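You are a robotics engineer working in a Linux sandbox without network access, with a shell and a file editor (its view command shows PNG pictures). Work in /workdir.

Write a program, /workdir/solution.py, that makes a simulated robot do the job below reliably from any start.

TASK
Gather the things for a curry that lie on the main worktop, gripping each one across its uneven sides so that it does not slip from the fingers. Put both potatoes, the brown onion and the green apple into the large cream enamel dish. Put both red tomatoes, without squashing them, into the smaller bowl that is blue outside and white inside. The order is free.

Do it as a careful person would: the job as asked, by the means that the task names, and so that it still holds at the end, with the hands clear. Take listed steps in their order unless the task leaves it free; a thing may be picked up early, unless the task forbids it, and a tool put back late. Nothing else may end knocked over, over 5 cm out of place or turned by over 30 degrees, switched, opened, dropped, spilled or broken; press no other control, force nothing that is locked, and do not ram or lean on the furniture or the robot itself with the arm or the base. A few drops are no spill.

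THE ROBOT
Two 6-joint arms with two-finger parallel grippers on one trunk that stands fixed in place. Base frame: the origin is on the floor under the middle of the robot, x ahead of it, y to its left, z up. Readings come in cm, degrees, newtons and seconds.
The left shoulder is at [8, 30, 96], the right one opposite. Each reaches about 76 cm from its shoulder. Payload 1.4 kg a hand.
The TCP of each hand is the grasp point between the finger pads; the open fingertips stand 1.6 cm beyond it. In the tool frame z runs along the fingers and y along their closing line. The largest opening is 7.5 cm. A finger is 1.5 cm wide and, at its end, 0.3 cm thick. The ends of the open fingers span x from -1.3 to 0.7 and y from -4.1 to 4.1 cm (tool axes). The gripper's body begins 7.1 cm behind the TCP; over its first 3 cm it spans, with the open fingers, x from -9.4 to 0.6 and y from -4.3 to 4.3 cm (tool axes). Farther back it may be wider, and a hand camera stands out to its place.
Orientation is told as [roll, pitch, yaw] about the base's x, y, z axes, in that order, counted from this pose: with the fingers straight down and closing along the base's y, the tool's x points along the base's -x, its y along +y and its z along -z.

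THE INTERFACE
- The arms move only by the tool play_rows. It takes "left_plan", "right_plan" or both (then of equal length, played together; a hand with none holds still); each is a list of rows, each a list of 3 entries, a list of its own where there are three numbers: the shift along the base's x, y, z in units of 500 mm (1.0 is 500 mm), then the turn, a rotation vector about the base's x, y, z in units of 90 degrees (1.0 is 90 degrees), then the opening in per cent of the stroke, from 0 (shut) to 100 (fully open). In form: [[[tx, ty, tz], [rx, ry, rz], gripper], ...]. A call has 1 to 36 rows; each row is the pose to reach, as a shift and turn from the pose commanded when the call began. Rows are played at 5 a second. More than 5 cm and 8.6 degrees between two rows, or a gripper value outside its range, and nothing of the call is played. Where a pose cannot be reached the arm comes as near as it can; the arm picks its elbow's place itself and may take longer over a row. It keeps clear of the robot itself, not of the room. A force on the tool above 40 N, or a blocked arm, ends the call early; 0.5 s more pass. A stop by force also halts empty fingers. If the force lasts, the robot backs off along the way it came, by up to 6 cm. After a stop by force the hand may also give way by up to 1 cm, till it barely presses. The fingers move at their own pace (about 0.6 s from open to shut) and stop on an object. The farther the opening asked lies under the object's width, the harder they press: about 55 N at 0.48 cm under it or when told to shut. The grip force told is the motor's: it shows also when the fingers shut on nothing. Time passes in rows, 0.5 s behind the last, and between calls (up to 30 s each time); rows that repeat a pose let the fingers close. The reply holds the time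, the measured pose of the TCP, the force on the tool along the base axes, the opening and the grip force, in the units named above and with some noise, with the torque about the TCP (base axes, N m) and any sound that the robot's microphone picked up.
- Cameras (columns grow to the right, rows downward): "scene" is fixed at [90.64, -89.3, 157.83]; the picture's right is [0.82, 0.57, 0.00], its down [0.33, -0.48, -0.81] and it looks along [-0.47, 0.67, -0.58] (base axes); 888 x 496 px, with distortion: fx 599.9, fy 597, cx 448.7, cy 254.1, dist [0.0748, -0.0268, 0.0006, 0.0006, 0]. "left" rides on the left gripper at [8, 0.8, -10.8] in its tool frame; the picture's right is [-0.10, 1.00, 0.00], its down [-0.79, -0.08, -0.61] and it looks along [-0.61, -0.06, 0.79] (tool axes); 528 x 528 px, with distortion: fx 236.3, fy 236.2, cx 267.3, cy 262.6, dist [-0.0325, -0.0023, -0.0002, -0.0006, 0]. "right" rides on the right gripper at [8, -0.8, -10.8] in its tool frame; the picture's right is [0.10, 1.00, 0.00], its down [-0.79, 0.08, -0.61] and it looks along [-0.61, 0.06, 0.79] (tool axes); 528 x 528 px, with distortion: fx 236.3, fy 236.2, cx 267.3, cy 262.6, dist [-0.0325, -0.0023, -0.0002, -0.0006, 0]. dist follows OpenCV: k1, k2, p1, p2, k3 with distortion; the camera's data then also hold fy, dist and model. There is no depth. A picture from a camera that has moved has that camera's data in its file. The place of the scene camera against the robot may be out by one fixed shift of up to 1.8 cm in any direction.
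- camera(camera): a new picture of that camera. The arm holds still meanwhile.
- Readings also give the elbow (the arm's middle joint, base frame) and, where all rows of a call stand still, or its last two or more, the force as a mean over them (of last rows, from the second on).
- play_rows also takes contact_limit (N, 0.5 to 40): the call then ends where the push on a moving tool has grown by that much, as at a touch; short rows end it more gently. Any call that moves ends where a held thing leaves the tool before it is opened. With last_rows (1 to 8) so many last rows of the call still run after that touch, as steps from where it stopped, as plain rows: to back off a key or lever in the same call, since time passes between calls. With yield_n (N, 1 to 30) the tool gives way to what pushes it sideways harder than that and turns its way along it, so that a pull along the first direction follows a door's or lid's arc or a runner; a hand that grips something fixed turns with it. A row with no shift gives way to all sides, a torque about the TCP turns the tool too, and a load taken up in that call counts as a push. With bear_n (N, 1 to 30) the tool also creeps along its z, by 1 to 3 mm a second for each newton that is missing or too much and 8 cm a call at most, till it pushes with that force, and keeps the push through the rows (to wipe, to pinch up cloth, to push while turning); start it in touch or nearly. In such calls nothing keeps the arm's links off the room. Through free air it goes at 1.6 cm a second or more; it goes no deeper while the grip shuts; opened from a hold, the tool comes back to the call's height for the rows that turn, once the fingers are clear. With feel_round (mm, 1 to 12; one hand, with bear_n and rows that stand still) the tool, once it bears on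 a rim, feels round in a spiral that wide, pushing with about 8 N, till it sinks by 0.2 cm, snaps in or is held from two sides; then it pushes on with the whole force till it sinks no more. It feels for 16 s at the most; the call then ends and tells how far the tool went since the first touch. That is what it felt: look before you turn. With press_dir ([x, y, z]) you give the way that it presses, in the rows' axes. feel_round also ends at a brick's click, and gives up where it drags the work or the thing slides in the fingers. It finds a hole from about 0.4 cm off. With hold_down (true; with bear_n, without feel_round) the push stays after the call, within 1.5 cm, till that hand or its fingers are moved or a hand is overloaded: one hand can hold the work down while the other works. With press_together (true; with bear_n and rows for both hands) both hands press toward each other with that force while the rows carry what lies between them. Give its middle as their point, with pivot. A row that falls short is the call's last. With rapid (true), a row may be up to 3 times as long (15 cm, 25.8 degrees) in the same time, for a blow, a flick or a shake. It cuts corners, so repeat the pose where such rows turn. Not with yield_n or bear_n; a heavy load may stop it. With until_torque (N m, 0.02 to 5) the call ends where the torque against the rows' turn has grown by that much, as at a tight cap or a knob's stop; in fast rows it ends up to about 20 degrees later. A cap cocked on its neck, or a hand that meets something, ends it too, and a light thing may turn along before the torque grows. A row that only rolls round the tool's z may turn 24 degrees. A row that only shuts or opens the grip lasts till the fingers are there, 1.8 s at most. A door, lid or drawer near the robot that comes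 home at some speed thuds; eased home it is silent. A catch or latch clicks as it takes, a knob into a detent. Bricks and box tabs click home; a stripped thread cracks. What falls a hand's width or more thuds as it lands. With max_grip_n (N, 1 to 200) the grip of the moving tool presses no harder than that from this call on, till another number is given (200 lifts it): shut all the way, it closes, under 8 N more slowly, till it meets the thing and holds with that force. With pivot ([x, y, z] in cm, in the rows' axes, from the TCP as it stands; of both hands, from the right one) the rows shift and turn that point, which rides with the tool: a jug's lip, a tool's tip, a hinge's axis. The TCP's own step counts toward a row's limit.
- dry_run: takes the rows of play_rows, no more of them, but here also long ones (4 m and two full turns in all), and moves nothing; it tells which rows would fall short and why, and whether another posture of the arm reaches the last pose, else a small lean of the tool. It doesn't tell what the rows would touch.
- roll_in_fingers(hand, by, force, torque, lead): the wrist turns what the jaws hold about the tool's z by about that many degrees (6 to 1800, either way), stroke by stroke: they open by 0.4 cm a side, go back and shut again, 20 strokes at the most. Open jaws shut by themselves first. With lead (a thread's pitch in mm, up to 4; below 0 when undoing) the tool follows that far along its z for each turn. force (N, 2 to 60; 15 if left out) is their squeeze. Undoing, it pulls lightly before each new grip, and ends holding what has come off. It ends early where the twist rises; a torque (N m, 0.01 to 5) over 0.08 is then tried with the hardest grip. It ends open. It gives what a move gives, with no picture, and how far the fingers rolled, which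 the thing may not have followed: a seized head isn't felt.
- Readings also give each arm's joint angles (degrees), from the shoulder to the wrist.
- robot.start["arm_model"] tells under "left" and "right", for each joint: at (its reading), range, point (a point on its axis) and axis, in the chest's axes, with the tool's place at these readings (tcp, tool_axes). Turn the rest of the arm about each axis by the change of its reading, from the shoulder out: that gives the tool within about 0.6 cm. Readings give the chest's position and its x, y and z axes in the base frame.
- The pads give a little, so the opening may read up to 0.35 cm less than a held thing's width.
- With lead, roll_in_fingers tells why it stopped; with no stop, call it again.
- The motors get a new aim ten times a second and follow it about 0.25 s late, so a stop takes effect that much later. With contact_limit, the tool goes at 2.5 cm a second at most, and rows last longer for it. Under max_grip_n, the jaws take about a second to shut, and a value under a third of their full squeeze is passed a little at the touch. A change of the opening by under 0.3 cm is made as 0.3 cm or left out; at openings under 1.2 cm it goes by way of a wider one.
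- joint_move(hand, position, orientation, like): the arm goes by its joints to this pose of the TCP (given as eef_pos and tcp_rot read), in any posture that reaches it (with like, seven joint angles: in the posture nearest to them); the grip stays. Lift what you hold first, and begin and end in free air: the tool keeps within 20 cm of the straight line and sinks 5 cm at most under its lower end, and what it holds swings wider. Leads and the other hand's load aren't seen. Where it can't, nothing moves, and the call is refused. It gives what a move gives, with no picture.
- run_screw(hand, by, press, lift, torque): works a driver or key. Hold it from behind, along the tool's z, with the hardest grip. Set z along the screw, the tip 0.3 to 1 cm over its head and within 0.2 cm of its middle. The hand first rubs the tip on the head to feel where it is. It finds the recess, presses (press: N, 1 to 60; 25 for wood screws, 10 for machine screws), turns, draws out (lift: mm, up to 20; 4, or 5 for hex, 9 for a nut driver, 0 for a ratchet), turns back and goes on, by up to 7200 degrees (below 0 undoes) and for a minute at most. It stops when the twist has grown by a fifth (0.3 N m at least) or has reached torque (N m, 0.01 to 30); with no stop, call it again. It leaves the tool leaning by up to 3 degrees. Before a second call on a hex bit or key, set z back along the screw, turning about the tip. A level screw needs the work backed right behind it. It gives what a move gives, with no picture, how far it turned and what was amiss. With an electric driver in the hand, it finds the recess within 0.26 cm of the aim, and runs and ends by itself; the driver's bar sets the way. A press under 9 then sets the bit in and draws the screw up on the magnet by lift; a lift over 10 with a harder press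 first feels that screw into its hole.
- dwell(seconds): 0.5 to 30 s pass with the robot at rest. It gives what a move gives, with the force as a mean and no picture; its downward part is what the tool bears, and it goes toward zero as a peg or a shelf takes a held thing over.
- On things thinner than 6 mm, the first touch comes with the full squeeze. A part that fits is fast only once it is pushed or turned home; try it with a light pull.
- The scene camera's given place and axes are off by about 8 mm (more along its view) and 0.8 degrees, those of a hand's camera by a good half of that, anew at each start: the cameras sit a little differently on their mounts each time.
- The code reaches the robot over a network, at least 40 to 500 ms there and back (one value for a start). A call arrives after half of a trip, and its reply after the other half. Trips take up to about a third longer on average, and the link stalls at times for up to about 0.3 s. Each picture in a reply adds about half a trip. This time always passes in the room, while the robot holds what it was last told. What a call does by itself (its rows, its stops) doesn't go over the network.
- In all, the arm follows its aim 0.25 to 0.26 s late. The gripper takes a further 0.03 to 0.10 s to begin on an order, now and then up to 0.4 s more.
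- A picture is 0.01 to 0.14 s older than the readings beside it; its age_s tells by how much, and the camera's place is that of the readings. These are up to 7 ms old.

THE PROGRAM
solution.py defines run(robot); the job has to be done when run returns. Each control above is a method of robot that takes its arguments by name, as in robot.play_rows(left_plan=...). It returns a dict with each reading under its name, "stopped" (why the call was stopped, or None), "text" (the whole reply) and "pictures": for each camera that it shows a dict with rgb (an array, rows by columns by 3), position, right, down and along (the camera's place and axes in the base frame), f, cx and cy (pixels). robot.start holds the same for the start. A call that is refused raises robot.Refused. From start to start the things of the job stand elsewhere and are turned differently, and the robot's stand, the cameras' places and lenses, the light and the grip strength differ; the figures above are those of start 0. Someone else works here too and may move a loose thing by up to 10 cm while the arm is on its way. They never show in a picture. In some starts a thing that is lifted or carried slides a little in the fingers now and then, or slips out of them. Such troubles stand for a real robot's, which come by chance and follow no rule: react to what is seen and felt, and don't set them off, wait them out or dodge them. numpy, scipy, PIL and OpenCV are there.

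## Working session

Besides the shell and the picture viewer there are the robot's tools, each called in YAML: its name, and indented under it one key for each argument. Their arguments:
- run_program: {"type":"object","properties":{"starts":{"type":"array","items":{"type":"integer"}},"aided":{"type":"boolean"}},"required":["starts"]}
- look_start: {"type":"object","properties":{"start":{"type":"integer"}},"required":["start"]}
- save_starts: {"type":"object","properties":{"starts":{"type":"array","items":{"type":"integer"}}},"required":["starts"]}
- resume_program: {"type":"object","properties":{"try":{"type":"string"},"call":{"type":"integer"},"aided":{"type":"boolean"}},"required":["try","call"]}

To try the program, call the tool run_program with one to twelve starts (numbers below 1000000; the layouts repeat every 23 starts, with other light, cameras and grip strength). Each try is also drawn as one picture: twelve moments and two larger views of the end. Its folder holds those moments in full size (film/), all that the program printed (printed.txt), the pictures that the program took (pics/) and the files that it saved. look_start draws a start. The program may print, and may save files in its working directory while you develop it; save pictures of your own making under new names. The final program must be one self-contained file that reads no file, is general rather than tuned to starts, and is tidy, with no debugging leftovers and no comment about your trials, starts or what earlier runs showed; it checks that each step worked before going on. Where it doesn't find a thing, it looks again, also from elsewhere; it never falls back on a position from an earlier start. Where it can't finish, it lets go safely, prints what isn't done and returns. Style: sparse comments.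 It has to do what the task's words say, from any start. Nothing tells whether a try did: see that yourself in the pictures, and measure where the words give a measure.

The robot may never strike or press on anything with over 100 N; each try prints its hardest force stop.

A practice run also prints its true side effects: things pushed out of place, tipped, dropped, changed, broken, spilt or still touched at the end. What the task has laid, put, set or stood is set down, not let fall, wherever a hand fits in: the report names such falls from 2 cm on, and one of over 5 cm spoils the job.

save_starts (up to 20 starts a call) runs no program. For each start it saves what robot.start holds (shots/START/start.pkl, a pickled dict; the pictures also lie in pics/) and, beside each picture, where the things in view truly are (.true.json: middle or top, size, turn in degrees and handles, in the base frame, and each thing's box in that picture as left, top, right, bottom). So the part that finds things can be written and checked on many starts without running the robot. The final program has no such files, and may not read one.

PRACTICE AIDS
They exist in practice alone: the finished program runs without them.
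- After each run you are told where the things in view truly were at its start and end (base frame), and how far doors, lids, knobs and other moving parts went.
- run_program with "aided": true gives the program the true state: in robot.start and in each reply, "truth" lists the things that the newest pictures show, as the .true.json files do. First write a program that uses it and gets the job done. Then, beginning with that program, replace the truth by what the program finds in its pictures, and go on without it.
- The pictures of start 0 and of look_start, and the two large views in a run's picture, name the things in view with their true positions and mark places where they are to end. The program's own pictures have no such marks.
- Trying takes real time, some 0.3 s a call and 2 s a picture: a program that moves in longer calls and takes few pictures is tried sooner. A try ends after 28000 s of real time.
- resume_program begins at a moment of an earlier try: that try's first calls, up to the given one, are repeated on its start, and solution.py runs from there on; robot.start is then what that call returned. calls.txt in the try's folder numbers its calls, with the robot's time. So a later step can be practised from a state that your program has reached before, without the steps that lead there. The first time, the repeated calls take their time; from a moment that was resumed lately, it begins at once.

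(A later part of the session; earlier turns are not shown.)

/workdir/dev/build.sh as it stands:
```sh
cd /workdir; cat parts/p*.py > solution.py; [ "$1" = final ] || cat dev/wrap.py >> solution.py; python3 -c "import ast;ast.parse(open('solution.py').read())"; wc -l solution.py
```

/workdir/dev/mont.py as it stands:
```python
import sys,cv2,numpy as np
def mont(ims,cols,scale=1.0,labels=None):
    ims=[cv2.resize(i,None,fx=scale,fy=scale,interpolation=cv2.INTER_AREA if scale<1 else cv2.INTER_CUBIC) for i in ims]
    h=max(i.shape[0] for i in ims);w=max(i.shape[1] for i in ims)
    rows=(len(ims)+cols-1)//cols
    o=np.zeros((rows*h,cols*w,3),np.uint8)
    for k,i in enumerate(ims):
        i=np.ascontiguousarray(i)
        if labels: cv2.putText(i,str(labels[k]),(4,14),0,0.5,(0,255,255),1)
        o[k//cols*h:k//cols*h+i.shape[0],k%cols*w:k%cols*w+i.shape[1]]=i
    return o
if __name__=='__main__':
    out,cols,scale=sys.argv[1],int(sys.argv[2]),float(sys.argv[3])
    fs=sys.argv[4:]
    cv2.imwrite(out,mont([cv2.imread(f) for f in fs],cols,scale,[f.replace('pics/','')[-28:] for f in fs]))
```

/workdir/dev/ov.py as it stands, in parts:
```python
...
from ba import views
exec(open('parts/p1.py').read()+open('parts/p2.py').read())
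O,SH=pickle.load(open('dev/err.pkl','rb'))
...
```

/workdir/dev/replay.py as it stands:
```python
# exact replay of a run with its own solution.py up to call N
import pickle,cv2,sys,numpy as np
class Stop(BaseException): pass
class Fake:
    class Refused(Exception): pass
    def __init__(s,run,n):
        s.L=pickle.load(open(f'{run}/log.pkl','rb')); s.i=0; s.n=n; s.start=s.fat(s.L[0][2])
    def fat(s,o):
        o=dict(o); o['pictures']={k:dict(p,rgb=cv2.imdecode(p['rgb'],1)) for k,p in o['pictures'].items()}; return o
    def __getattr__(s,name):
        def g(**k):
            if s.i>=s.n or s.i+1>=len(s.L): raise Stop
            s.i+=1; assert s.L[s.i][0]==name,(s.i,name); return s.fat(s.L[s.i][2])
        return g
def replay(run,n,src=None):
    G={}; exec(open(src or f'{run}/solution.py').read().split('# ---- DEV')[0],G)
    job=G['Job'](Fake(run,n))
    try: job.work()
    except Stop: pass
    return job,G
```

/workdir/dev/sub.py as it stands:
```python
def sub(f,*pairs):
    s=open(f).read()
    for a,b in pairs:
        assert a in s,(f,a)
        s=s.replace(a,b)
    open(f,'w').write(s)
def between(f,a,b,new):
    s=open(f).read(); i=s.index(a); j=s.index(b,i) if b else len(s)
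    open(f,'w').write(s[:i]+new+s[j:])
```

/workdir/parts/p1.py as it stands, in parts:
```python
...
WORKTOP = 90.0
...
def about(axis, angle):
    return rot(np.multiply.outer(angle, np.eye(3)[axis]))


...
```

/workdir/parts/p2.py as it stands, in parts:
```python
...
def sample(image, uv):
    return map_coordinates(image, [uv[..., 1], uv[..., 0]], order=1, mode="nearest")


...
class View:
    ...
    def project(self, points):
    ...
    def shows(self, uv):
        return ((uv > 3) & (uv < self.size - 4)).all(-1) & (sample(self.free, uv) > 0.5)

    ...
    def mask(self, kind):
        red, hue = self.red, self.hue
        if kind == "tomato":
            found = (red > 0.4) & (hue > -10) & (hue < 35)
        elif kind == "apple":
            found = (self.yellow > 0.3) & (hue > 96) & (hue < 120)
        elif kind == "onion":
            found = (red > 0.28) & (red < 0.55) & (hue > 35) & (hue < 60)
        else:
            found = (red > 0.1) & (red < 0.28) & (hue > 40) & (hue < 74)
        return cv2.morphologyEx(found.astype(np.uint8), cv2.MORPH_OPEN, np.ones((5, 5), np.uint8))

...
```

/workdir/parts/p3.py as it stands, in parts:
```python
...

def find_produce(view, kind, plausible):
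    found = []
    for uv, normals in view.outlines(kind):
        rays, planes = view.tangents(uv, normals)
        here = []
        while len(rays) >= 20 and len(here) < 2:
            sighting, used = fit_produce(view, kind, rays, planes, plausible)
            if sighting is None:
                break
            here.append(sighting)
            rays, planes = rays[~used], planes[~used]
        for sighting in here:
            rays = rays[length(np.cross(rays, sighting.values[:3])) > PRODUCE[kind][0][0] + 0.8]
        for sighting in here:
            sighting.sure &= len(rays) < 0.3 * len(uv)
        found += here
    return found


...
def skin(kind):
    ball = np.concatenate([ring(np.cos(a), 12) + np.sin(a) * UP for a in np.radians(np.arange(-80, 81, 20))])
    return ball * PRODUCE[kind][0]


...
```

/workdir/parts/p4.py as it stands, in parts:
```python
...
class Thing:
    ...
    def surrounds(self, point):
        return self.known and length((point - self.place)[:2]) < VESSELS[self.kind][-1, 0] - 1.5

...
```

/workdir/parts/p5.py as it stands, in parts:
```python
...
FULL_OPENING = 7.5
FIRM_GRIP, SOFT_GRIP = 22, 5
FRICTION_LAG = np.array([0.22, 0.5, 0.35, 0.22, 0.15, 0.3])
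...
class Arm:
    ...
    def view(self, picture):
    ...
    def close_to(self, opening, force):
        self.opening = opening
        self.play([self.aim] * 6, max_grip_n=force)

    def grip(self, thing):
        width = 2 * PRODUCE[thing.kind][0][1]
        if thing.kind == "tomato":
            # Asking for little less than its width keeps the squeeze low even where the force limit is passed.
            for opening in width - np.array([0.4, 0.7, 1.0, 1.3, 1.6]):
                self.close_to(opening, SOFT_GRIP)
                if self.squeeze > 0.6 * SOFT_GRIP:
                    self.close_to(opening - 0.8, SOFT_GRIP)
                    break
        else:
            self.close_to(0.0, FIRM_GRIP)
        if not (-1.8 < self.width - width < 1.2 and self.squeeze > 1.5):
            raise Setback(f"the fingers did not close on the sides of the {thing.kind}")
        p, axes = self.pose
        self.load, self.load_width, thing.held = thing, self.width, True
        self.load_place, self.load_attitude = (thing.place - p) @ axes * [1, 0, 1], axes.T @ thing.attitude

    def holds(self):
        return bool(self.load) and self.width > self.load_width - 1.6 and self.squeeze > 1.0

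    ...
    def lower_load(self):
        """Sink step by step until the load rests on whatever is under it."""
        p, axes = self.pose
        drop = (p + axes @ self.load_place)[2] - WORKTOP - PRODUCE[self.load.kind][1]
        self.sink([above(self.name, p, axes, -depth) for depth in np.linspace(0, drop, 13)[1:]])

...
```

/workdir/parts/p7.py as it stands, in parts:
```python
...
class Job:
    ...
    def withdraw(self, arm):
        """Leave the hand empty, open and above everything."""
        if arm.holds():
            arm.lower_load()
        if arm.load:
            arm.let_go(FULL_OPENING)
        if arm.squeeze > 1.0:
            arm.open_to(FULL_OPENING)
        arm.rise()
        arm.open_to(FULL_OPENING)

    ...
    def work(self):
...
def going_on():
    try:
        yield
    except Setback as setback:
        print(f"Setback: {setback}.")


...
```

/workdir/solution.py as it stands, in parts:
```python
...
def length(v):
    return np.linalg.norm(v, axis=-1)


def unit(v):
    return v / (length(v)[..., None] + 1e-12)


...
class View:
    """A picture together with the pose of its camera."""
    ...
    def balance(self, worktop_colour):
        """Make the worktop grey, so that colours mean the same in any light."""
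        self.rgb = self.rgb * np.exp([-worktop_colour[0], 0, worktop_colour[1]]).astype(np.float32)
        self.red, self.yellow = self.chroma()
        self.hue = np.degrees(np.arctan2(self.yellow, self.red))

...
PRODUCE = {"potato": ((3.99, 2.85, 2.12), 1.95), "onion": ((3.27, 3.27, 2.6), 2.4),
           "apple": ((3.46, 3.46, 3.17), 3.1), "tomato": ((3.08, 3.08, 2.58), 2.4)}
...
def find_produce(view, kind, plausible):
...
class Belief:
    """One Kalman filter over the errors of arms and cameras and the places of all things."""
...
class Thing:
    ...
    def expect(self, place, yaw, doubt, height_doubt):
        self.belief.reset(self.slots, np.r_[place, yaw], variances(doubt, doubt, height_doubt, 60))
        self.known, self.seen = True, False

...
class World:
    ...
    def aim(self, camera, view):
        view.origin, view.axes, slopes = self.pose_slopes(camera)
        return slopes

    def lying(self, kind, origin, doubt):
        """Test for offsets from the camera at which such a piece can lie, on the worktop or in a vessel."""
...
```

run_program:
  starts: [39,18,22,0]
  aided: true

```text
start 39: the program ran to its end; ended at 147 s after 80 calls; force stops 0; side effects: none; picture: runs/013_start39/film.png
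truly, at the start (base frame, cm): potato middle [55.2, -25.6, 91.8], turned 176.0 degrees; enamel dish middle [71.4, -16.0, 93.8], turned 90.0 degrees; onion middle [53.9, -13.6, 92.8], turned -7.0 degrees; potato middle [61.0, -46.8, 91.8], turned -2.0 degrees; apple middle [60.6, 2.2, 92.8], turned 33.0 degrees; tomato middle [57.5, 13.9, 92.4]; porridge bowl middle [69.5, 17.0, 92.9], turned 90.0 degrees; tomato middle [64.7, 37.2, 92.4]; worktop top drawer middle [79.7, 34.2, 78.8], slid to 0.0 (shut 0.0, open 54.0)
truly, at the end (base frame, cm): potato middle [55.2, -25.6, 91.8], turned 176.0 degrees; enamel dish middle [71.4, -16.0, 93.8], turned 90.0 degrees; onion middle [53.9, -13.6, 92.8], turned -7.0 degrees; potato middle [61.0, -46.8, 91.8], turned -2.0 degrees; apple middle [60.6, 2.2, 92.8], turned 33.0 degrees; tomato middle [57.6, 14.0, 92.4]; porridge bowl middle [69.5, 17.0, 92.9], turned 90.0 degrees; tomato middle [64.7, 37.2, 92.4]; plastic board middle [83.5, 13.2, 90.6], turned 90.0 degrees; orange half middle [83.5, 17.5, 93.0], turned 90.0 degrees; orange half middle [83.5, 9.0, 93.0], turned 90.0 degrees; worktop top drawer middle [79.7, 34.2, 78.8], slid to 0.0 (shut 0.0, open 54.0); drinking glass middle [90.0, 27.5, 94.8], turned 90.0 degrees; worktop third drawer middle [79.7, 34.2, 64.8], slid to 0.0 (shut 0.0, open 54.0)
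truly, parts that move: worktop top drawer slides from 0 (shut) to 540 (open) mm: 0 at the start, 0 to 0 on the way, 0 at the end; filter tap turns from 0 (shut) to 60 (open) degrees: -0 at the start, -0 to -0 on the way, -0 at the end; worktop third drawer slides from 0 (shut) to 540 (open) mm: 0 at the start, 0 to 0 on the way, 0 at the end
5.76 2:  6.03/1.3 6.03/1.0  6.03/1.7 6.03/1.8  6.03/1.6 6.03/1.6
5.76 3:  5.82/5.4 5.82/5.5  5.82/5.5 5.82/5.5  5.84/5.5 5.83/4.9
5.76 4:  5.82/5.7 5.82/5.3  5.82/5.2 5.82/5.6  5.82/5.3 5.82/5.4
5.76 5:  5.82/5.2 5.82/5.2  5.82/5.3 5.82/5.0  5.82/5.7 5.82/5.7
5.91 5:  5.83/5.3 5.83/5.3  5.82/5.8 5.82/5.3  5.82/5.7 5.82/5.9

start 18: the program ran to its end; ended at 138 s after 79 calls; force stops 0; side effects: none; picture: runs/013_start18/film.png
truly, at the start (base frame, cm): potato middle [51.6, -30.5, 91.8], turned -83.0 degrees; enamel dish middle [66.4, -26.0, 93.8], turned 90.0 degrees; onion middle [51.9, -19.4, 92.8], turned -91.0 degrees; potato middle [59.3, -44.9, 91.8], turned -79.0 degrees; apple middle [51.8, -9.3, 92.8], turned 77.0 degrees; tomato middle [51.3, 8.3, 92.4]; porridge bowl middle [64.5, 7.0, 92.9], turned 90.0 degrees; tomato middle [56.5, 23.4, 92.4]; worktop top drawer middle [74.7, 24.2, 78.8], slid to 0.0 (shut 0.0, open 54.0); sponge middle [78.0, 48.0, 91.6]; worktop third drawer middle [74.7, 24.2, 64.8], slid to 0.0 (shut 0.0, open 54.0)
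truly, at the end (base frame, cm): potato middle [51.6, -30.5, 91.8], turned -83.0 degrees; enamel dish middle [66.4, -26.0, 93.8], turned 90.0 degrees; onion middle [51.9, -19.4, 92.8], turned -91.0 degrees; potato middle [59.3, -44.9, 91.8], turned -79.0 degrees; apple middle [51.8, -9.3, 92.8], turned 77.0 degrees; tomato middle [51.3, 8.3, 92.4]; porridge bowl middle [64.5, 7.0, 92.9], turned 90.0 degrees; tomato middle [56.5, 23.4, 92.4]; orange half middle [78.5, 7.5, 93.0], turned 90.0 degrees; plastic board middle [78.5, 3.2, 90.6], turned 90.0 degrees; orange half middle [78.5, -1.0, 93.0], turned 90.0 degrees; worktop top drawer middle [74.7, 24.2, 78.8], slid to 0.0 (shut 0.0, open 54.0); drinking glass middle [85.0, 17.5, 94.8], turned 90.0 degrees; worktop third drawer middle [74.7, 24.2, 64.8], slid to 0.0 (shut 0.0, open 54.0); filter tap middle [86.0, 33.0, 104.2], turned to -0.0 degrees (shut 0.0, open 60.0)
truly, parts that move: worktop top drawer slides from 0 (shut) to 540 (open) mm: 0 at the start, 0 to 0 on the way, 0 at the end; worktop third drawer slides from 0 (shut) to 540 (open) mm: 0 at the start, 0 to 0 on the way, 0 at the end; filter tap turns from 0 (shut) to 60 (open) degrees: -0 at the start, -0 to -0 on the way, -0 at the end
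5.76 2:  6.07/2.7 6.07/2.8  6.07/3.1 6.07/2.9  6.07/2.5 6.07/2.6
5.76 3:  5.96/4.9 5.96/5.4  6.03/3.4 6.03/2.8  6.07/2.0 6.07/2.9
5.76 4:  6.03/3.3 6.03/3.2  6.07/3.0 6.07/2.7  6.07/3.2 6.07/3.0
5.76 5:  5.88/7.7 5.88/7.2  6.03/2.7 6.03/3.0  5.88/6.7 5.88/6.7
5.91 5:  6.03/3.6 6.03/3.6  5.88/7.4! 5.88/7.2  5.88/7.8! 5.88/7.3

start 22: the program ran to its end; ended at 137 s after 82 calls; force stops 0; side effects: none; picture: runs/013_start22/film.png
truly, at the start (base frame, cm): potato middle [53.4, -25.1, 91.8], turned 92.0 degrees; enamel dish middle [71.4, -21.0, 93.8], turned 90.0 degrees; onion middle [53.8, -14.2, 92.8], turned 127.0 degrees; potato middle [56.1, -49.0, 91.8], turned -178.0 degrees; apple middle [56.0, 1.7, 92.8], turned -152.0 degrees; tomato middle [53.6, 14.0, 92.4]; porridge bowl middle [69.5, 12.0, 92.9], turned 90.0 degrees; tomato middle [57.5, 30.9, 92.4]; worktop top drawer middle [79.7, 29.2, 78.8], slid to 0.0 (shut 0.0, open 54.0); plate cupboard left door middle [54.8, -15.1, 49.2], turned to 0.0 degrees (shut 0.0, open 100.0)
truly, at the end (base frame, cm): potato middle [53.4, -25.1, 91.8], turned 92.0 degrees; enamel dish middle [71.4, -21.0, 93.8], turned 90.0 degrees; onion middle [53.8, -14.2, 92.8], turned 127.0 degrees; potato middle [56.1, -49.0, 91.8], turned -178.0 degrees; apple middle [56.0, 1.7, 92.8], turned -152.0 degrees; tomato middle [53.6, 14.2, 92.4]; porridge bowl middle [69.5, 12.0, 92.9], turned 90.0 degrees; tomato middle [57.5, 30.9, 92.4]; orange half middle [83.5, 12.5, 93.0], turned 90.0 degrees; plastic board middle [83.5, 8.2, 90.6], turned 90.0 degrees; orange half middle [83.5, 4.0, 93.0], turned 90.0 degrees; worktop top drawer middle [79.7, 29.2, 78.8], slid to 0.0 (shut 0.0,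 open 54.0); drinking glass middle [90.0, 22.5, 94.8], turned 90.0 degrees; worktop third drawer middle [79.7, 29.2, 64.8], slid to 0.0 (shut 0.0, open 54.0)
truly, parts that move: worktop top drawer slides from 0 (shut) to 540 (open) mm: 0 at the start, 0 to 0 on the way, 0 at the end; plate cupboard left door turns from 0 (shut) to 100 (open) degrees: 0 at the start, 0 to 0 on the way, 0 at the end; filter tap turns from 0 (shut) to 60 (open) degrees: -0 at the start, -0 to -0 on the way, -0 at the end; worktop third drawer slides from 0 (shut) to 540 (open) mm: 0 at the start, 0 to 0 on the way, 0 at the end
5.76 2:  6.05/3.0 6.05/2.6  6.05/2.8 6.05/2.7  6.05/2.4 6.05/1.9
5.76 3:  6.01/3.6 6.01/3.2  6.04/2.0 6.04/2.0  6.05/2.7 6.05/2.6
5.76 4:  6.01/3.2 6.01/3.4  6.04/2.6 6.04/3.1  6.05/2.8 6.05/2.8
5.76 5:  6.01/3.6 6.01/3.4  5.86/6.6 5.86/6.3  6.02/2.7 6.02/3.0
5.91 5:  5.87/6.9! 5.86/6.8  6.02/2.9 6.02/3.2  5.87/6.8! 5.86/6.4

start 0: the program ran to its end; ended at 136 s after 79 calls; force stops 0; side effects: none; picture: runs/013_start0/film.png
truly, at the start (base frame, cm): potato middle [49.9, -34.2, 91.8], turned -64.0 degrees; enamel dish middle [66.4, -26.0, 93.8], turned 90.0 degrees; onion middle [49.0, -16.6, 92.8], turned -9.0 degrees; potato middle [50.2, -55.0, 91.8], turned -7.0 degrees; apple middle [48.1, -7.8, 92.8], turned 90.0 degrees; tomato middle [48.7, 3.7, 92.4]; porridge bowl middle [64.5, 7.0, 92.9], turned 90.0 degrees; tomato middle [65.0, 19.7, 92.4]; worktop top drawer middle [74.7, 24.2, 78.8], slid to 0.0 (shut 0.0, open 54.0); sponge middle [78.0, 48.0, 91.6]; worktop third drawer middle [74.7, 24.2, 64.8], slid to 0.0 (shut 0.0, open 54.0); orange half middle [78.5, 7.5, 93.0], turned 90.0 degrees
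truly, at the end (base frame, cm): potato middle [49.9, -34.2, 91.8], turned -64.0 degrees; enamel dish middle [66.4, -26.0, 93.8], turned 90.0 degrees; onion middle [49.0, -16.6, 92.8], turned -9.0 degrees; potato middle [50.2, -55.0, 91.8], turned -7.0 degrees; apple middle [48.1, -7.8, 92.8], turned 90.0 degrees; tomato middle [48.7, 3.7, 92.4]; porridge bowl middle [64.5, 7.0, 92.9], turned 90.0 degrees; tomato middle [65.0, 19.7, 92.4]; plastic board middle [78.5, 3.2, 90.6], turned 90.0 degrees; orange half middle [78.5, 7.5, 93.0], turned 90.0 degrees; orange half middle [78.5, -1.0, 93.0], turned 90.0 degrees; worktop top drawer middle [74.7, 24.2, 78.8], slid to 0.0 (shut 0.0, open 54.0); drinking glass middle [85.0, 17.5, 94.8], turned 90.0 degrees; worktop third drawer middle [74.7, 24.2, 64.8], slid to 0.0 (shut 0.0, open 54.0)
truly, parts that move: worktop top drawer slides from 0 (shut) to 540 (open) mm: 0 at the start, 0 to 0 on the way, 0 at the end; worktop third drawer slides from 0 (shut) to 540 (open) mm: 0 at the start, 0 to 0 on the way, 0 at the end
5.76 2:  6.05/1.7 6.05/1.9  6.05/1.7 6.05/2.2  6.05/2.0 6.05/1.5
5.76 3:  6.05/1.7 6.05/2.0  6.05/1.8 5.8/7.6  6.01/2.3 6.01/2.6
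5.76 4:  5.87/5.7 5.83/5.9  6.01/2.0 6.01/2.8  5.83/5.8 5.83/5.8
5.76 5:  5.83/6.3 5.83/6.0  5.87/5.4 5.87/5.1  5.83/5.9 5.83/5.8
5.91 5:  5.83/6.1 5.83/5.6  5.94/4.0 5.94/4.6  5.87/5.2 5.87/5.6
```

```bash
cd /workdir && nproc && python3 - <<'E'
exec(open('dev/sub.py').read())
sub('parts/p5.py',
("FIRM_GRIP, SOFT_GRIP = 22, 5","FIRM_GRIP, SOFT_GRIP = 22, 4.5"),
("""                if self.squeeze > 0.6 * SOFT_GRIP:
                    self.close_to(opening - 0.8, SOFT_GRIP)
                    break
""","""                if self.squeeze > 1.8:
                    break
"""),
("self.squeeze > 1.0","self.squeeze > 0.9"))
sub('parts/p7.py',
("""        if arm.holds():
            arm.lower_load()
""","""        if arm.holds():
            with going_on():
                arm.lower_load()
"""),("arm.squeeze > 1.0","arm.squeeze > 0.9"))
E
cat > dev/sight.py <<'E'
# all produce sightings of an aided run with their distance to the truth -> dev/sight/RUN.pkl ; also saves posed views
import sys,os,io,contextlib; sys.path.insert(0,'dev')
from replay import *
run=sys.argv[1]
G={}; exec(open(f'{run}/solution.py').read(),G)
fake=Fake(run,10**6); rec=G['Rec'](fake); rec.slim=lambda o:0
if 'faults' in G: G['faults'](rec)
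out=[]; ob=G['World'].observe
def o(w,cam,view):
    r=ob(w,cam,view); sl=w.aim(cam,view)
    out.append(dict(i=fake.i,cam=cam.name,origin=view.origin,axes=view.axes,white=cam.white,free=np.packbits(view.free>0.5),doubt=np.sqrt(np.diag(sl@w.belief.cov@sl.T)),
      vessels=[v.place if v.known else None for v in w.vessels],held=any(t.held for t in w.produce),things=[(t.kind,t.place,t.known,t.seen) for t in w.produce],arms=[(a.joints,a.error) for a in job.arms]))
    return r
G['World'].observe=o
job=G['Job'](rec)
try:
    with contextlib.redirect_stdout(io.StringIO()): job.work()
except Stop: pass
os.makedirs('dev/sight',exist_ok=True); pickle.dump(out,open(f'dev/sight/{run[5:]}.pkl','wb')); print(run,len(out))
E
ls -d runs/009* runs/010* | OMP_NUM_THREADS=1 xargs -P 4 -n 1 python3 dev/sight.py
```

```text
2
runs/009_start20 81
runs/009_start21 87
runs/009_start14 83
runs/009_start19 81
runs/009_start22 87
runs/009_start35 85
runs/009_start39 90
runs/009_start32 88
runs/010_start23 109
runs/010_start26 76
runs/010_start24 160
```

```bash
cd /workdir && sh dev/build.sh && cat dev/lib.py && cat > dev/views.py <<'E'
# posed views of earlier aided runs
exec(open('/workdir/solution.py').read().split('# ---- DEV')[0])
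import pickle,glob,sys
np.set_printoptions(suppress=True,precision=2,linewidth=200)
def views(run):
    L=pickle.load(open(f'runs/{run}/log.pkl','rb'))
    for r in pickle.load(open(f'dev/sight/{run}.pkl','rb')):
        o=L[r['i']][2]; p=o['pictures'][r['cam']]
        v=View(dict(p,rgb=cv2.imdecode(p['rgb'],1))); v.balance(r['white']); v.origin,v.axes=r['origin'],r['axes']
        v.free=np.unpackbits(r['free'])[:v.free.size].reshape(v.free.shape).astype(np.float32)
        w=World(Belief())
        for t,pl in zip(w.vessels,r['vessels']):
            if pl is not None: t.expect(pl,0,0.3,0.1)
        yield r,v,w,o['truth']
E
cat > dev/t_false.py <<'E'
exec(open('dev/views.py').read())
for run in sys.argv[1:]:
    for r,v,w,T in views(run):
        if r['held']: continue
        for kind in PRODUCE:
            for s in find_produce(v,kind,w.lying(kind,v.origin,r['doubt'])):
                pl=v.origin+s.values[:3]
                d=min([length(np.cross(unit(s.values[:3]),np.array(t['centre'])-v.origin)) for t in T if t['name']==kind] or [99])
                d2=min([length(np.cross(unit(s.values[:3]),p-v.origin)) for k,p,kn,se in r['things'] if k==kind and kn] or [99])
                if min(d,d2)>3: print('FALSE',run,r['i'],r['cam'],kind,pl,f'cov{s.coverage:.2f}',s.sure)
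                elif run=='010_start24' and kind=='potato' and length(pl[:2]-[67,-39])<6: print('  true',r['i'],r['cam'],pl,f'cov{s.coverage:.2f}',s.sure)
E
ls dev/sight | sed 's/.pkl//' | OMP_NUM_THREADS=1 xargs -P 2 -n 1 python3 dev/t_false.py > /tmp/false.txt; grep true /tmp/false.txt; grep -c FALSE /tmp/false.txt; grep FALSE /tmp/false.txt | grep -v "cov0.3" | head -60
```

```text
1431 solution.py
import sys,pickle,glob,json,time; sys.path.insert(0,'dev')
from mont import mont
for _f in sorted(glob.glob('parts/p*.py')): exec(compile(open(_f).read(),_f,'exec'))
np.set_printoptions(suppress=True,precision=2,linewidth=190)
NM={'enamel dish':'dish','porridge bowl':'bowl'}
def truth_of(T,t):
    c=[x for x in T if NM.get(x['name'],x['name'])==t.kind]
    return min(c,key=lambda x:length(np.array(x['centre'][:2])-t.place[:2])) if c else None
def report(W,T,shown=None):
    E=[(t,t.place[:2]-truth_of(T,t)['centre'][:2]) for t in W.obstacles()]
    m=np.median([e for _,e in E],0)
    return f'{m} '+' '.join((t.kind[:2].upper() if shown is None or t in shown else t.kind[:2])+f"{length(e-m):.1f}"+(f"/{(W.belief.mean[t.slots[3]]-truth_of(T,t)['yaw']+90)%180-90:.0f}" if t.kind=='potato' else '') for t,e in E)+' MISSING '*(len(E)<8)+' '.join(t.kind for t in W.vessels+W.produce if not t.known)
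  true 47 scene [ 69.59 -36.78  88.55] cov0.61 False
  true 48 right [ 67.  -38.3  92.6] cov0.67 False
  true 50 right [ 67.16 -38.62  92.17] cov0.61 False
  true 54 right [ 67.3  -38.77  91.91] cov0.61 False
  true 66 right [ 67.32 -38.8   91.99] cov0.44 False
  true 68 right [ 63.3  -38.1   94.83] cov0.44 False
  true 72 right [ 67.14 -38.44  92.26] cov0.50 False
  true 136 right [ 66.83 -39.09  92.03] cov0.39 False
  true 140 right [ 63.71 -36.98  93.78] cov0.44 False
  true 142 right [ 69.17 -40.76  90.9 ] cov0.33 False
  true 147 right [ 65.42 -37.24  92.52] cov0.39 False
  true 228 right [ 66.83 -38.81  92.42] cov0.56 False
  true 268 right [ 66.47 -39.11  92.35] cov0.56 True
  true 320 right [ 69.6  -38.26  92.17] cov0.35 False
  true 320 right [ 66.96 -39.28  91.75] cov0.56 False
  true 324 right [ 66.64 -39.25  91.96] cov0.67 True
  true 331 right [ 67.46 -38.89  91.77] cov0.50 True
  true 338 right [ 68.25 -38.38  91.77] cov0.44 False
281
FALSE 009_start19 1 scene onion [77.01  5.16 93.36] cov0.44 False
FALSE 009_start19 1 scene onion [77.28 13.7  93.02] cov0.64 True
FALSE 009_start19 10 left onion [80.15 16.5  91.33] cov0.52 True
FALSE 009_start19 14 left onion [85.18  6.42 89.51] cov0.51 True
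FALSE 009_start19 14 left onion [82.13 16.45 90.73] cov0.51 True
FALSE 009_start19 21 right onion [85.93 23.16 89.08] cov0.50 True
FALSE 009_start19 21 right onion [83.04 12.39 90.14] cov0.61 True
FALSE 009_start19 23 right onion [82.49 10.97 90.69] cov0.63 True
FALSE 009_start19 26 scene onion [81.56 23.14 88.87] cov0.44 False
FALSE 009_start19 28 scene onion [85.26 31.25 84.37] cov0.44 False
FALSE 009_start19 58 scene onion [78.54  8.07 93.24] cov0.44 False
FALSE 009_start19 58 scene onion [83.15 26.36 87.43] cov0.46 False
FALSE 009_start19 89 scene onion [84.29 28.86 86.03] cov0.47 False
FALSE 009_start19 119 scene onion [78.67  8.41 93.09] cov0.46 False
FALSE 009_start19 119 scene onion [84.1  28.72 86.18] cov0.42 False
FALSE 009_start19 120 right onion [84.71 12.25 90.62] cov0.53 True
FALSE 009_start19 149 scene onion [82.58 25.04 88.28] cov0.42 False
FALSE 009_start19 150 left onion [85.75 18.11 90.17] cov0.44 False
FALSE 009_start19 152 left onion [85.7   8.42 90.69] cov0.43 False
FALSE 009_start19 177 left onion [81.75 18.07 90.48] cov0.59 True
FALSE 009_start19 178 scene onion [78.52  8.3  93.25] cov0.46 False
FALSE 009_start19 178 scene onion [84.15 28.92 86.11] cov0.48 False
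FALSE 009_start19 180 scene onion [78.63  8.45 93.13] cov0.44 False
FALSE 009_start19 180 scene onion [83.07 26.36 87.52] cov0.41 False
FALSE 009_start19 184 left onion [84.94 14.57 90.56] cov0.72 True
FALSE 009_start19 205 left onion [82.03 18.05 90.05] cov0.63 True
FALSE 009_start19 206 scene onion [78.65  8.57 93.06] cov0.43 False
FALSE 009_start19 206 scene onion [79.43 18.35 92.08] cov0.56 True
FALSE 009_start19 208 scene onion [78.81  8.99 92.82] cov0.40 False
FALSE 009_start19 208 scene onion [82.67 25.56 87.96] cov0.42 False
FALSE 009_start14 14 left onion [80.42 12.04 91.28] cov0.57 True
FALSE 009_start14 21 right onion [81.75 15.62 90.51] cov0.83 True
FALSE 009_start14 23 right onion [83.46 15.49 89.73] cov0.89 True
FALSE 009_start14 23 right onion [80.98  5.52 90.69] cov0.79 True
FALSE 009_start14 26 scene onion [77.48 10.4  93.4 ] cov0.52 True
FALSE 009_start14 62 scene onion [77.19 10.12 93.44] cov0.51 True
FALSE 009_start14 92 right onion [81.29  5.52 91.14] cov0.67 True
FALSE 009_start14 123 right onion [81.39 13.95 91.06] cov0.77 True
FALSE 009_start14 123 right onion [80.21  4.68 91.32] cov0.67 True
FALSE 009_start14 126 right onion [82.42 14.61 91.28] cov0.72 True
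FALSE 009_start14 126 right onion [77.88  3.64 92.01] cov0.56 True
FALSE 009_start14 152 left onion [83.51 11.67 90.45] cov0.56 True
FALSE 009_start14 177 left onion [83.02 10.83 88.06] cov0.48 False
FALSE 009_start14 177 left onion [82.17  1.34 88.62] cov0.50 True
FALSE 009_start14 183 left onion [84.14  7.38 90.05] cov0.44 False
FALSE 009_start14 205 left onion [81.84 10.77 88.88] cov0.48 False
FALSE 009_start14 205 left onion [81.99  1.27 88.63] cov0.50 True
FALSE 009_start20 10 left onion [82.63 16.02 90.55] cov0.47 False
FALSE 009_start20 14 left onion [84.72  6.54 89.89] cov0.51 True
FALSE 009_start20 14 left onion [82.58 16.36 90.76] cov0.51 True
FALSE 009_start20 21 right onion [81.93 10.98 90.8 ] cov0.83 True
FALSE 009_start20 23 right onion [81.7  10.17 90.78] cov0.75 True
FALSE 009_start20 86 right potato [ 83.11 -30.04  90.52] cov0.44 False
FALSE 009_start20 90 right onion [79.86  9.02 91.88] cov0.58 True
FALSE 009_start20 93 right onion [79.03  8.55 92.07] cov0.54 True
FALSE 009_start20 96 right onion [79.39  8.72 92.12] cov0.56 True
FALSE 009_start20 116 right potato [ 83.81 -30.32  89.87] cov0.50 True
FALSE 009_start20 120 right potato [ 71.43 -13.62  95.74] cov0.44 False
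FALSE 009_start20 175 left onion [80.09 15.92 90.9 ] cov0.60 True
FALSE 009_start20 175 left onion [82.68  6.23 88.51] cov0.50 True
```

```bash
cd /workdir && cat > dev/t_false.py <<'E'
exec(open('dev/views.py').read())
for run in sys.argv[1:]:
    out=[]
    for r,v,w,T in views(run):
        if r['held']: continue
        uv=v.project(np.array([[x,y,WORKTOP] for x in range(50,70) for y in range(-55,50)],float)); uv=uv[v.shows(uv)]
        level=np.median(sample(v.rgb[...,1],uv)) if len(uv) else np.nan
        for kind in PRODUCE:
            for s in find_produce(v,kind,w.lying(kind,v.origin,r['doubt'])):
                pl=v.origin+s.values[:3]
                d=min([length(np.cross(unit(s.values[:3]),np.array(t['centre'])-v.origin)) for t in T if t['name']==kind] or [99])
                d2=min([length(np.cross(unit(s.values[:3]),p-v.origin)) for k,p,kn,se in r['things'] if k==kind and kn] or [99])
                uv=v.project(pl+0.75*skin(kind)@about(2,s.values[3]).T); uv=uv[v.shows(uv)]
                m=sample(v.mask(kind).astype(np.float32),uv)>0.5
                c=v.project(pl); R=int(5*v.focal[0]/length(s.values[:3]))+4
                crop=cv2.resize(cv2.getRectSubPix(np.clip(v.rgb,0,255).astype(np.uint8),(2*R,2*R),tuple(map(float,c))),(80,80),interpolation=cv2.INTER_AREA)
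                out.append(dict(run=run,i=r['i'],cam=r['cam'],kind=kind,ok=min(d,d2)<3,pl=pl,cov=s.coverage,sure=s.sure,fill=m.mean() if len(m) else 0,red=sample(v.red,uv),yellow=sample(v.yellow,uv),rgb=np.stack([sample(v.rgb[...,k],uv) for k in range(3)],1),m=m,level=level,mean=v.rgb.mean(),crop=crop,inv=any(x.surrounds(pl) for x in w.vessels)))
    pickle.dump(out,open(f'/tmp/s_{run}.pkl','wb'))
E
ls dev/sight | sed 's/.pkl//' | OMP_NUM_THREADS=1 xargs -P 2 -n 1 python3 dev/t_false.py; cat > dev/t_false2.py <<'E'
import pickle,glob,numpy as np,cv2
S=sum([pickle.load(open(f,'rb')) for f in sorted(glob.glob('/tmp/s_*.pkl'))],[])
rows=[]
for kind in ('onion','potato','tomato','apple'):
    ims=[]
    for fx,fy,rx,ry in ((lambda s:np.median(s['red']),lambda s:np.median(s['yellow']),(-.3,1.5),(0,1.5)),(lambda s:np.median(s['rgb'][:,0])/s['mean'],lambda s:s['fill'],(0,3),(0,1.05)),(lambda s:np.median(s['rgb'][:,0]),lambda s:s['cov'],(0,280),(0,1.05))):
        im=np.full((330,500,3),255,np.uint8)
        for g in np.linspace(0,1,7): cv2.putText(im,f'{rx[0]+g*(rx[1]-rx[0]):.2f}',(int(g*470),325),0,.35,(0,0,0)); cv2.putText(im,f'{ry[0]+g*(ry[1]-ry[0]):.2f}',(0,int(315-g*305)),0,.35,(0,0,0))
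        for s in sorted(S,key=lambda s:-s['ok']):
            if s['kind']==kind and len(s['red']): cv2.circle(im,(int((fx(s)-rx[0])/(rx[1]-rx[0])*470),int(315-(fy(s)-ry[0])/(ry[1]-ry[0])*305)),3 if s['sure'] else 1,((255,150,0) if s['inv'] else (0,160,0)) if s['ok'] else (0,0,255),1)
        cv2.putText(im,kind,(220,15),0,.5,(0,0,0)); ims.append(im)
    rows.append(np.hstack(ims)); print(kind,sum(s['ok'] for s in S if s['kind']==kind),sum(not s['ok'] for s in S if s['kind']==kind))
cv2.imwrite('pics/false.png',np.vstack(rows))
E
python3 dev/t_false2.py
```

```text
Traceback (most recent call last):
  File "/workdir/dev/t_false2.py", line 9, in <module>
    for s in sorted(S,key=lambda s:-s['ok']):
             ~~~~~~^^^^^^^^^^^^^^^^^^^^^^^^^
  File "/workdir/dev/t_false2.py", line 9, in <lambda>
    for s in sorted(S,key=lambda s:-s['ok']):
                                   ^^^^^^^^
TypeError: The numpy boolean negative, the `-` operator, is not supported, use the `~` operator or the logical_not function instead.
```

View /workdir/pics/false.png

```text
The path /workdir/pics/false.png does not exist. Please provide a valid path.
```

```bash
cd /workdir && sed -i "s/-s\['ok'\]/not s['ok']/" dev/t_false2.py && python3 dev/t_false2.py
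```

```text
onion 356 248
potato 586 32
tomato 736 1
apple 397 0
```

View /workdir/pics/false.png

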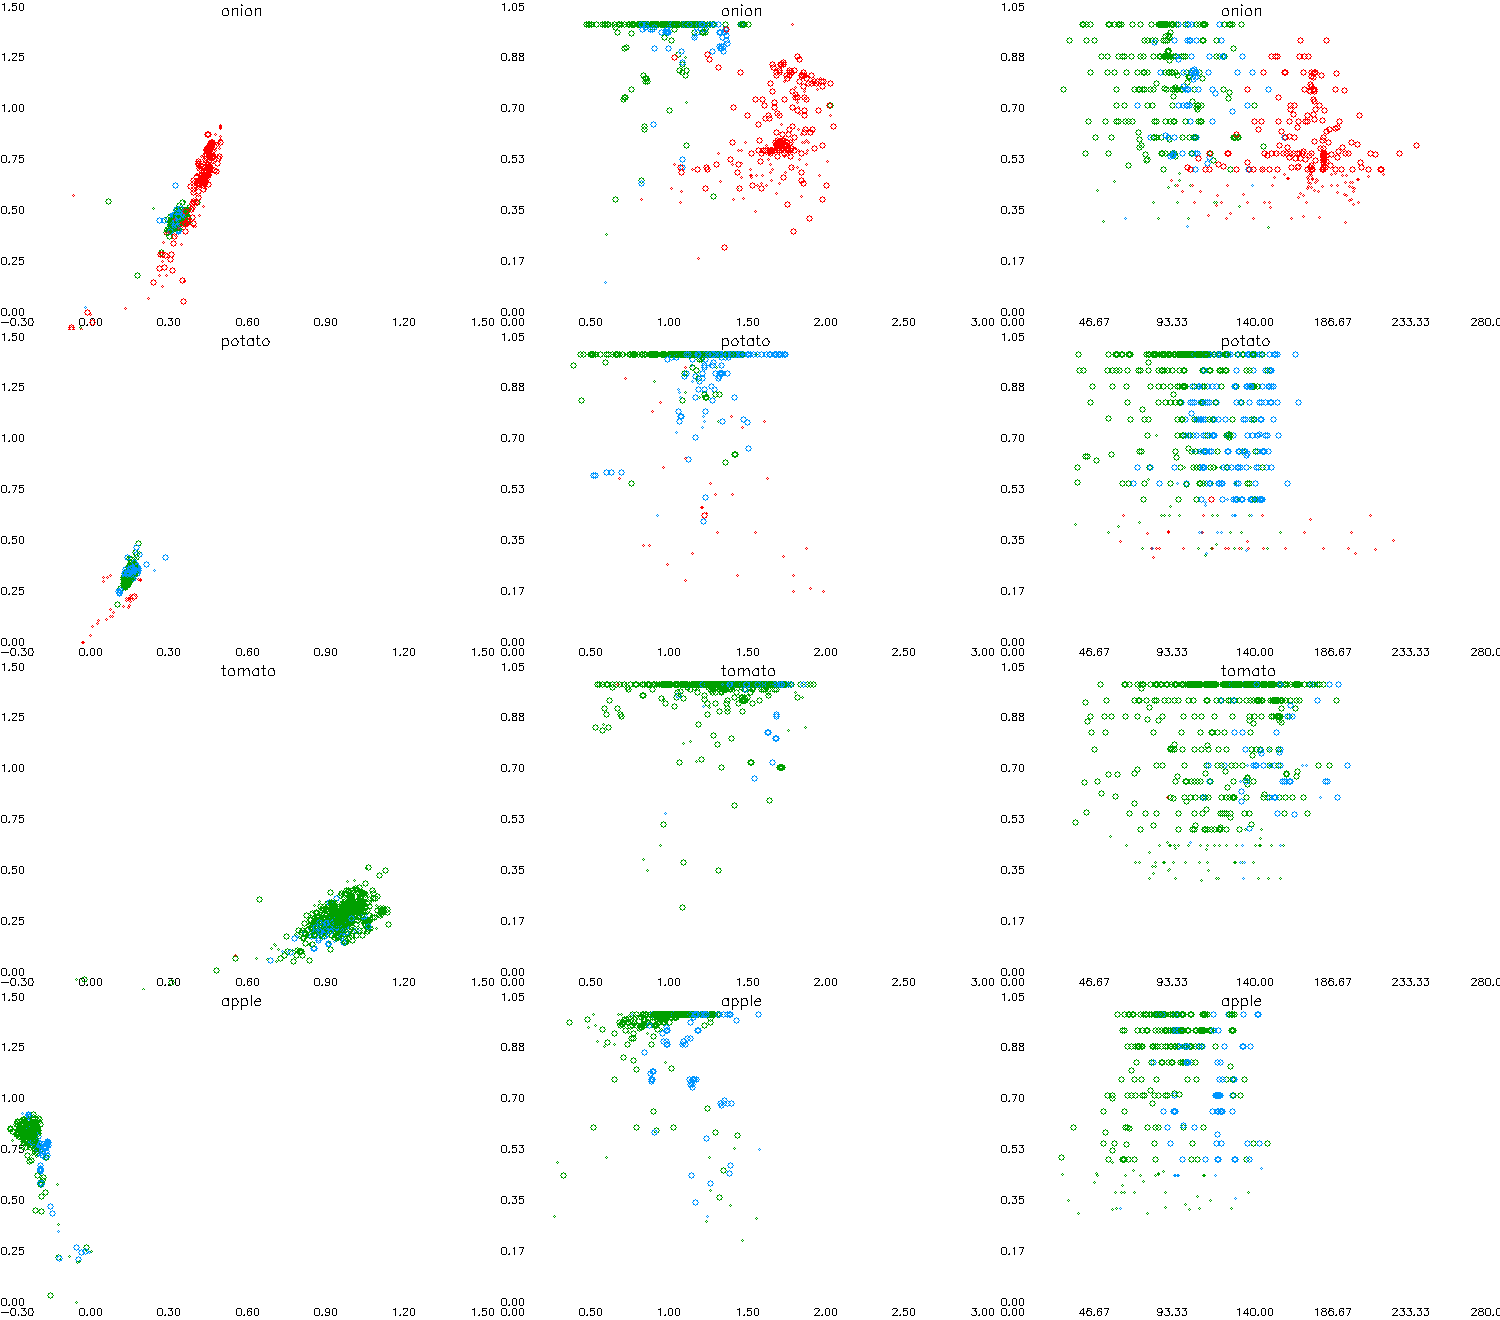

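```bash
cd /workdir && cat > dev/t_false3.py <<'E'
import pickle,glob,numpy as np,cv2
S=sum([pickle.load(open(f,'rb')) for f in sorted(glob.glob('/tmp/s_*.pkl'))],[])
O=[s for s in S if s['kind']=='onion' and len(s['red']) and s['cov']>=0.5]
for name,f in (('y.62',lambda s:s['yellow']<.62),('y.58',lambda s:s['yellow']<.58),('sum1.05',lambda s:s['yellow']+s['red']<1.05),('sum1.0',lambda s:s['yellow']+s['red']<1.0)):
    T=np.array([(s['m']&f(s)).mean() for s in O if s['ok']]);F=np.array([(s['m']&f(s)).mean() for s in O if not s['ok']])
    print(name,np.percentile(T,[1,3,5,10,25,50]).round(2),np.sort(F)[-8:].round(2))
for kind in ('potato','tomato','apple'):
    print(kind,[(round(s['cov'],2),round(s['fill'],2)) for s in S if s['kind']==kind and not s['ok'] and s['cov']>0.42], np.percentile([s['fill'] for s in S if s['kind']==kind and s['ok'] and s['sure']],[1,3,5,10]).round(2))
for r in sorted({s['run'] for s in S}):
    print(r,[(c,np.round(np.median([[np.median(s['red']),np.median(s['yellow'])] for s in O if s['ok'] and s['run']==r and s['cam']==c] or [[0,0]],0),2).tolist()) for c in ('scene','left','right')])
X=sorted([s for s in O if not s['ok']],key=lambda s:-(s['m']&(s['yellow']<.62)).mean())[:14]+sorted([s for s in O if s['ok']],key=lambda s:(s['m']&(s['yellow']<.62)).mean())[:28]+[s for s in S if s['kind']=='potato' and not s['sure'] and s['cov']>=0.6 and s['fill']>0.8][:14]
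X+=X[:56-len(X)]
cv2.imwrite('pics/false.png',np.vstack([np.hstack([s['crop'] for s in X[i:i+14]]) for i in range(0,56,14)])[...,::-1])
E
python3 dev/t_false3.py
```

```text
y.62 [0.43 0.66 0.8  0.87 0.98 1.  ] [0.47 0.48 0.48 0.48 0.5  0.5  0.53 0.72]
y.58 [0.42 0.66 0.76 0.83 0.96 1.  ] [0.42 0.42 0.43 0.43 0.43 0.45 0.47 0.66]
sum1.05 [0.43 0.66 0.81 0.87 0.98 1.  ] [0.45 0.45 0.45 0.45 0.47 0.48 0.49 0.62]
sum1.0 [0.43 0.66 0.76 0.83 0.97 1.  ] [0.41 0.41 0.41 0.42 0.42 0.44 0.45 0.6 ]
potato [(0.44, np.float64(0.39)), (0.5, np.float64(0.44)), (0.44, np.float64(0.92)), (0.44, np.float64(0.95)), (0.44, np.float64(0.31)), (np.float64(0.43), np.float64(0.79))] [0.59 0.77 0.85 0.94]
tomato [(0.61, np.float64(1.0))] [0.7  0.81 0.9  0.95]
apple [] [0.44 0.59 0.68 0.78]
009_start14 [('scene', [0.3799999952316284, 0.46000000834465027]), ('left', [0.3799999952316284, 0.4699999988079071]), ('right', [0.3799999952316284, 0.46000000834465027])]
009_start19 [('scene', [0.38999998569488525, 0.46000000834465027]), ('left', [0.36000001430511475, 0.44999998807907104]), ('right', [0.3799999952316284, 0.46000000834465027])]
009_start20 [('scene', [0.3799999952316284, 0.41999998688697815]), ('left', [0.36000001430511475, 0.44999998807907104]), ('right', [0.3700000047683716, 0.4300000071525574])]
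009_start21 [('scene', [0.3799999952316284, 0.4699999988079071]), ('left', [0.36000001430511475, 0.46000000834465027]), ('right', [0.3700000047683716, 0.46000000834465027])]
009_start22 [('scene', [0.3799999952316284, 0.44999998807907104]), ('left', [0.3799999952316284, 0.5]), ('right', [0.38999998569488525, 0.46000000834465027])]
009_start32 [('scene', [0.38999998569488525, 0.46000000834465027]), ('left', [0.3700000047683716, 0.4399999976158142]), ('right', [0.36000001430511475, 0.4699999988079071])]
009_start35 [('scene', [0.38999998569488525, 0.47999998927116394]), ('left', [0.4000000059604645, 0.5400000214576721]), ('right', [0.4099999964237213, 0.5099999904632568])]
009_start39 [('scene', [0.38999998569488525, 0.47999998927116394]), ('left', [0.3700000047683716, 0.4300000071525574]), ('right', [0.3700000047683716, 0.46000000834465027])]
010_start23 [('scene', [0.3799999952316284, 0.49000000953674316]), ('left', [0.3700000047683716, 0.47999998927116394]), ('right', [0.36000001430511475, 0.4399999976158142])]
010_start24 [('scene', [0.3799999952316284, 0.49000000953674316]), ('left', [0.3799999952316284, 0.5299999713897705]), ('right', [0.3799999952316284, 0.47999998927116394])]
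010_start26 [('scene', [0.3700000047683716, 0.46000000834465027]), ('left', [0.38999998569488525, 0.44999998807907104]), ('right', [0.3700000047683716, 0.46000000834465027])]
```

View /workdir/pics/false.png

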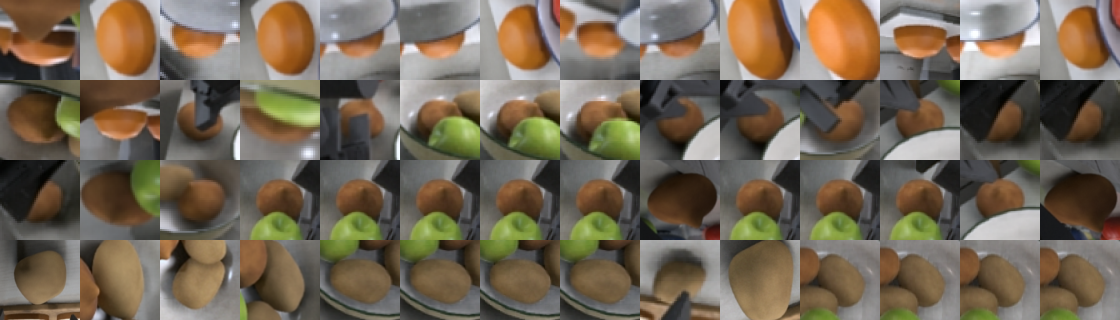

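```bash
cd /workdir && python3 - <<'E'
exec(open('dev/sub.py').read())
sub('parts/p2.py',("found = (red > 0.28) & (red < 0.55) & (hue > 35) & (hue < 60)","found = (red > 0.28) & (red < 0.55) & (hue > 35) & (hue < 60) & (self.yellow < 0.66)"))
sub('parts/p3.py',
("""            sighting.sure &= len(rays) < 0.3 * len(uv)
""","""            alone = len(rays) < 0.3 * len(uv)
            sighting.sure &= (alone or sighting.coverage >= 0.6) and is_filled(view, sighting)
"""),
("""def find_produce(""","""def is_filled(view, sighting):
    \"\"\"Whether the inside of a fitted outline has the kind's colour.\"\"\"
    inside = 0.75 * skin(sighting.kind) @ about(2, sighting.values[3]).T
    uv = view.project(view.origin + sighting.values[:3] + inside)
    coloured = sample(view.mask(sighting.kind), uv[view.shows(uv)])
    return coloured.sum() > 0.75 * len(coloured)


def find_produce("""))
E
sh dev/build.sh; mkdir -p /tmp/old; cp /tmp/s_*.pkl /tmp/old/; ls dev/sight | sed 's/.pkl//' | OMP_NUM_THREADS=1 xargs -P 2 -n 1 python3 dev/t_false.py; python3 - <<'E'
import pickle,glob,numpy as np
for d in ('/tmp/old','/tmp'):
    S=sum([pickle.load(open(f,'rb')) for f in sorted(glob.glob(d+'/s_*.pkl'))],[])
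    for kind in ('onion','potato','tomato','apple'):
        T=[s for s in S if s['kind']==kind and s['ok']];F=[s for s in S if s['kind']==kind and not s['ok']]
        print(d,kind,len(T),sum(s['sure'] for s in T),round(np.mean([s['cov'] for s in T]),3),'false',len(F),sum(s['sure'] for s in F))
    print([(r,c,len(x),round(float(np.mean(x)),2)) for r in ('009_start35','010_start24') for c in ('scene','left','right') for x in [[s['cov'] for s in S if s['kind']=='onion' and s['ok'] and s['run']==r and s['cam']==c]]])
print([(s['run'],s['i'],s['kind'],s['pl'],s['cov']) for s in S if not s['ok'] and s['sure']])
E
```

```text
1440 solution.py
/tmp/old onion 356 335 0.791 false 248 167
/tmp/old potato 586 515 0.791 false 32 1
/tmp/old tomato 736 664 0.852 false 1 0
/tmp/old apple 397 352 0.798 false 0 0
[('009_start35', 'scene', 17, 0.81), ('009_start35', 'left', 3, 0.65), ('009_start35', 'right', 15, 0.86), ('010_start24', 'scene', 32, 0.78), ('010_start24', 'left', 8, 0.54), ('010_start24', 'right', 28, 0.79)]
/tmp onion 354 321 0.792 false 33 0
/tmp potato 586 524 0.791 false 32 0
/tmp tomato 736 656 0.852 false 1 1
/tmp apple 397 327 0.798 false 0 0
[('009_start35', 'scene', 17, 0.81), ('009_start35', 'left', 3, 0.67), ('009_start35', 'right', 15, 0.86), ('010_start24', 'scene', 32, 0.78), ('010_start24', 'left', 8, 0.54), ('010_start24', 'right', 28, 0.78)]
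[('010_start26', 1, 'tomato', array([ 84.93001731, -35.28547223, 100.77406602]), 0.6111111111111112)]
```

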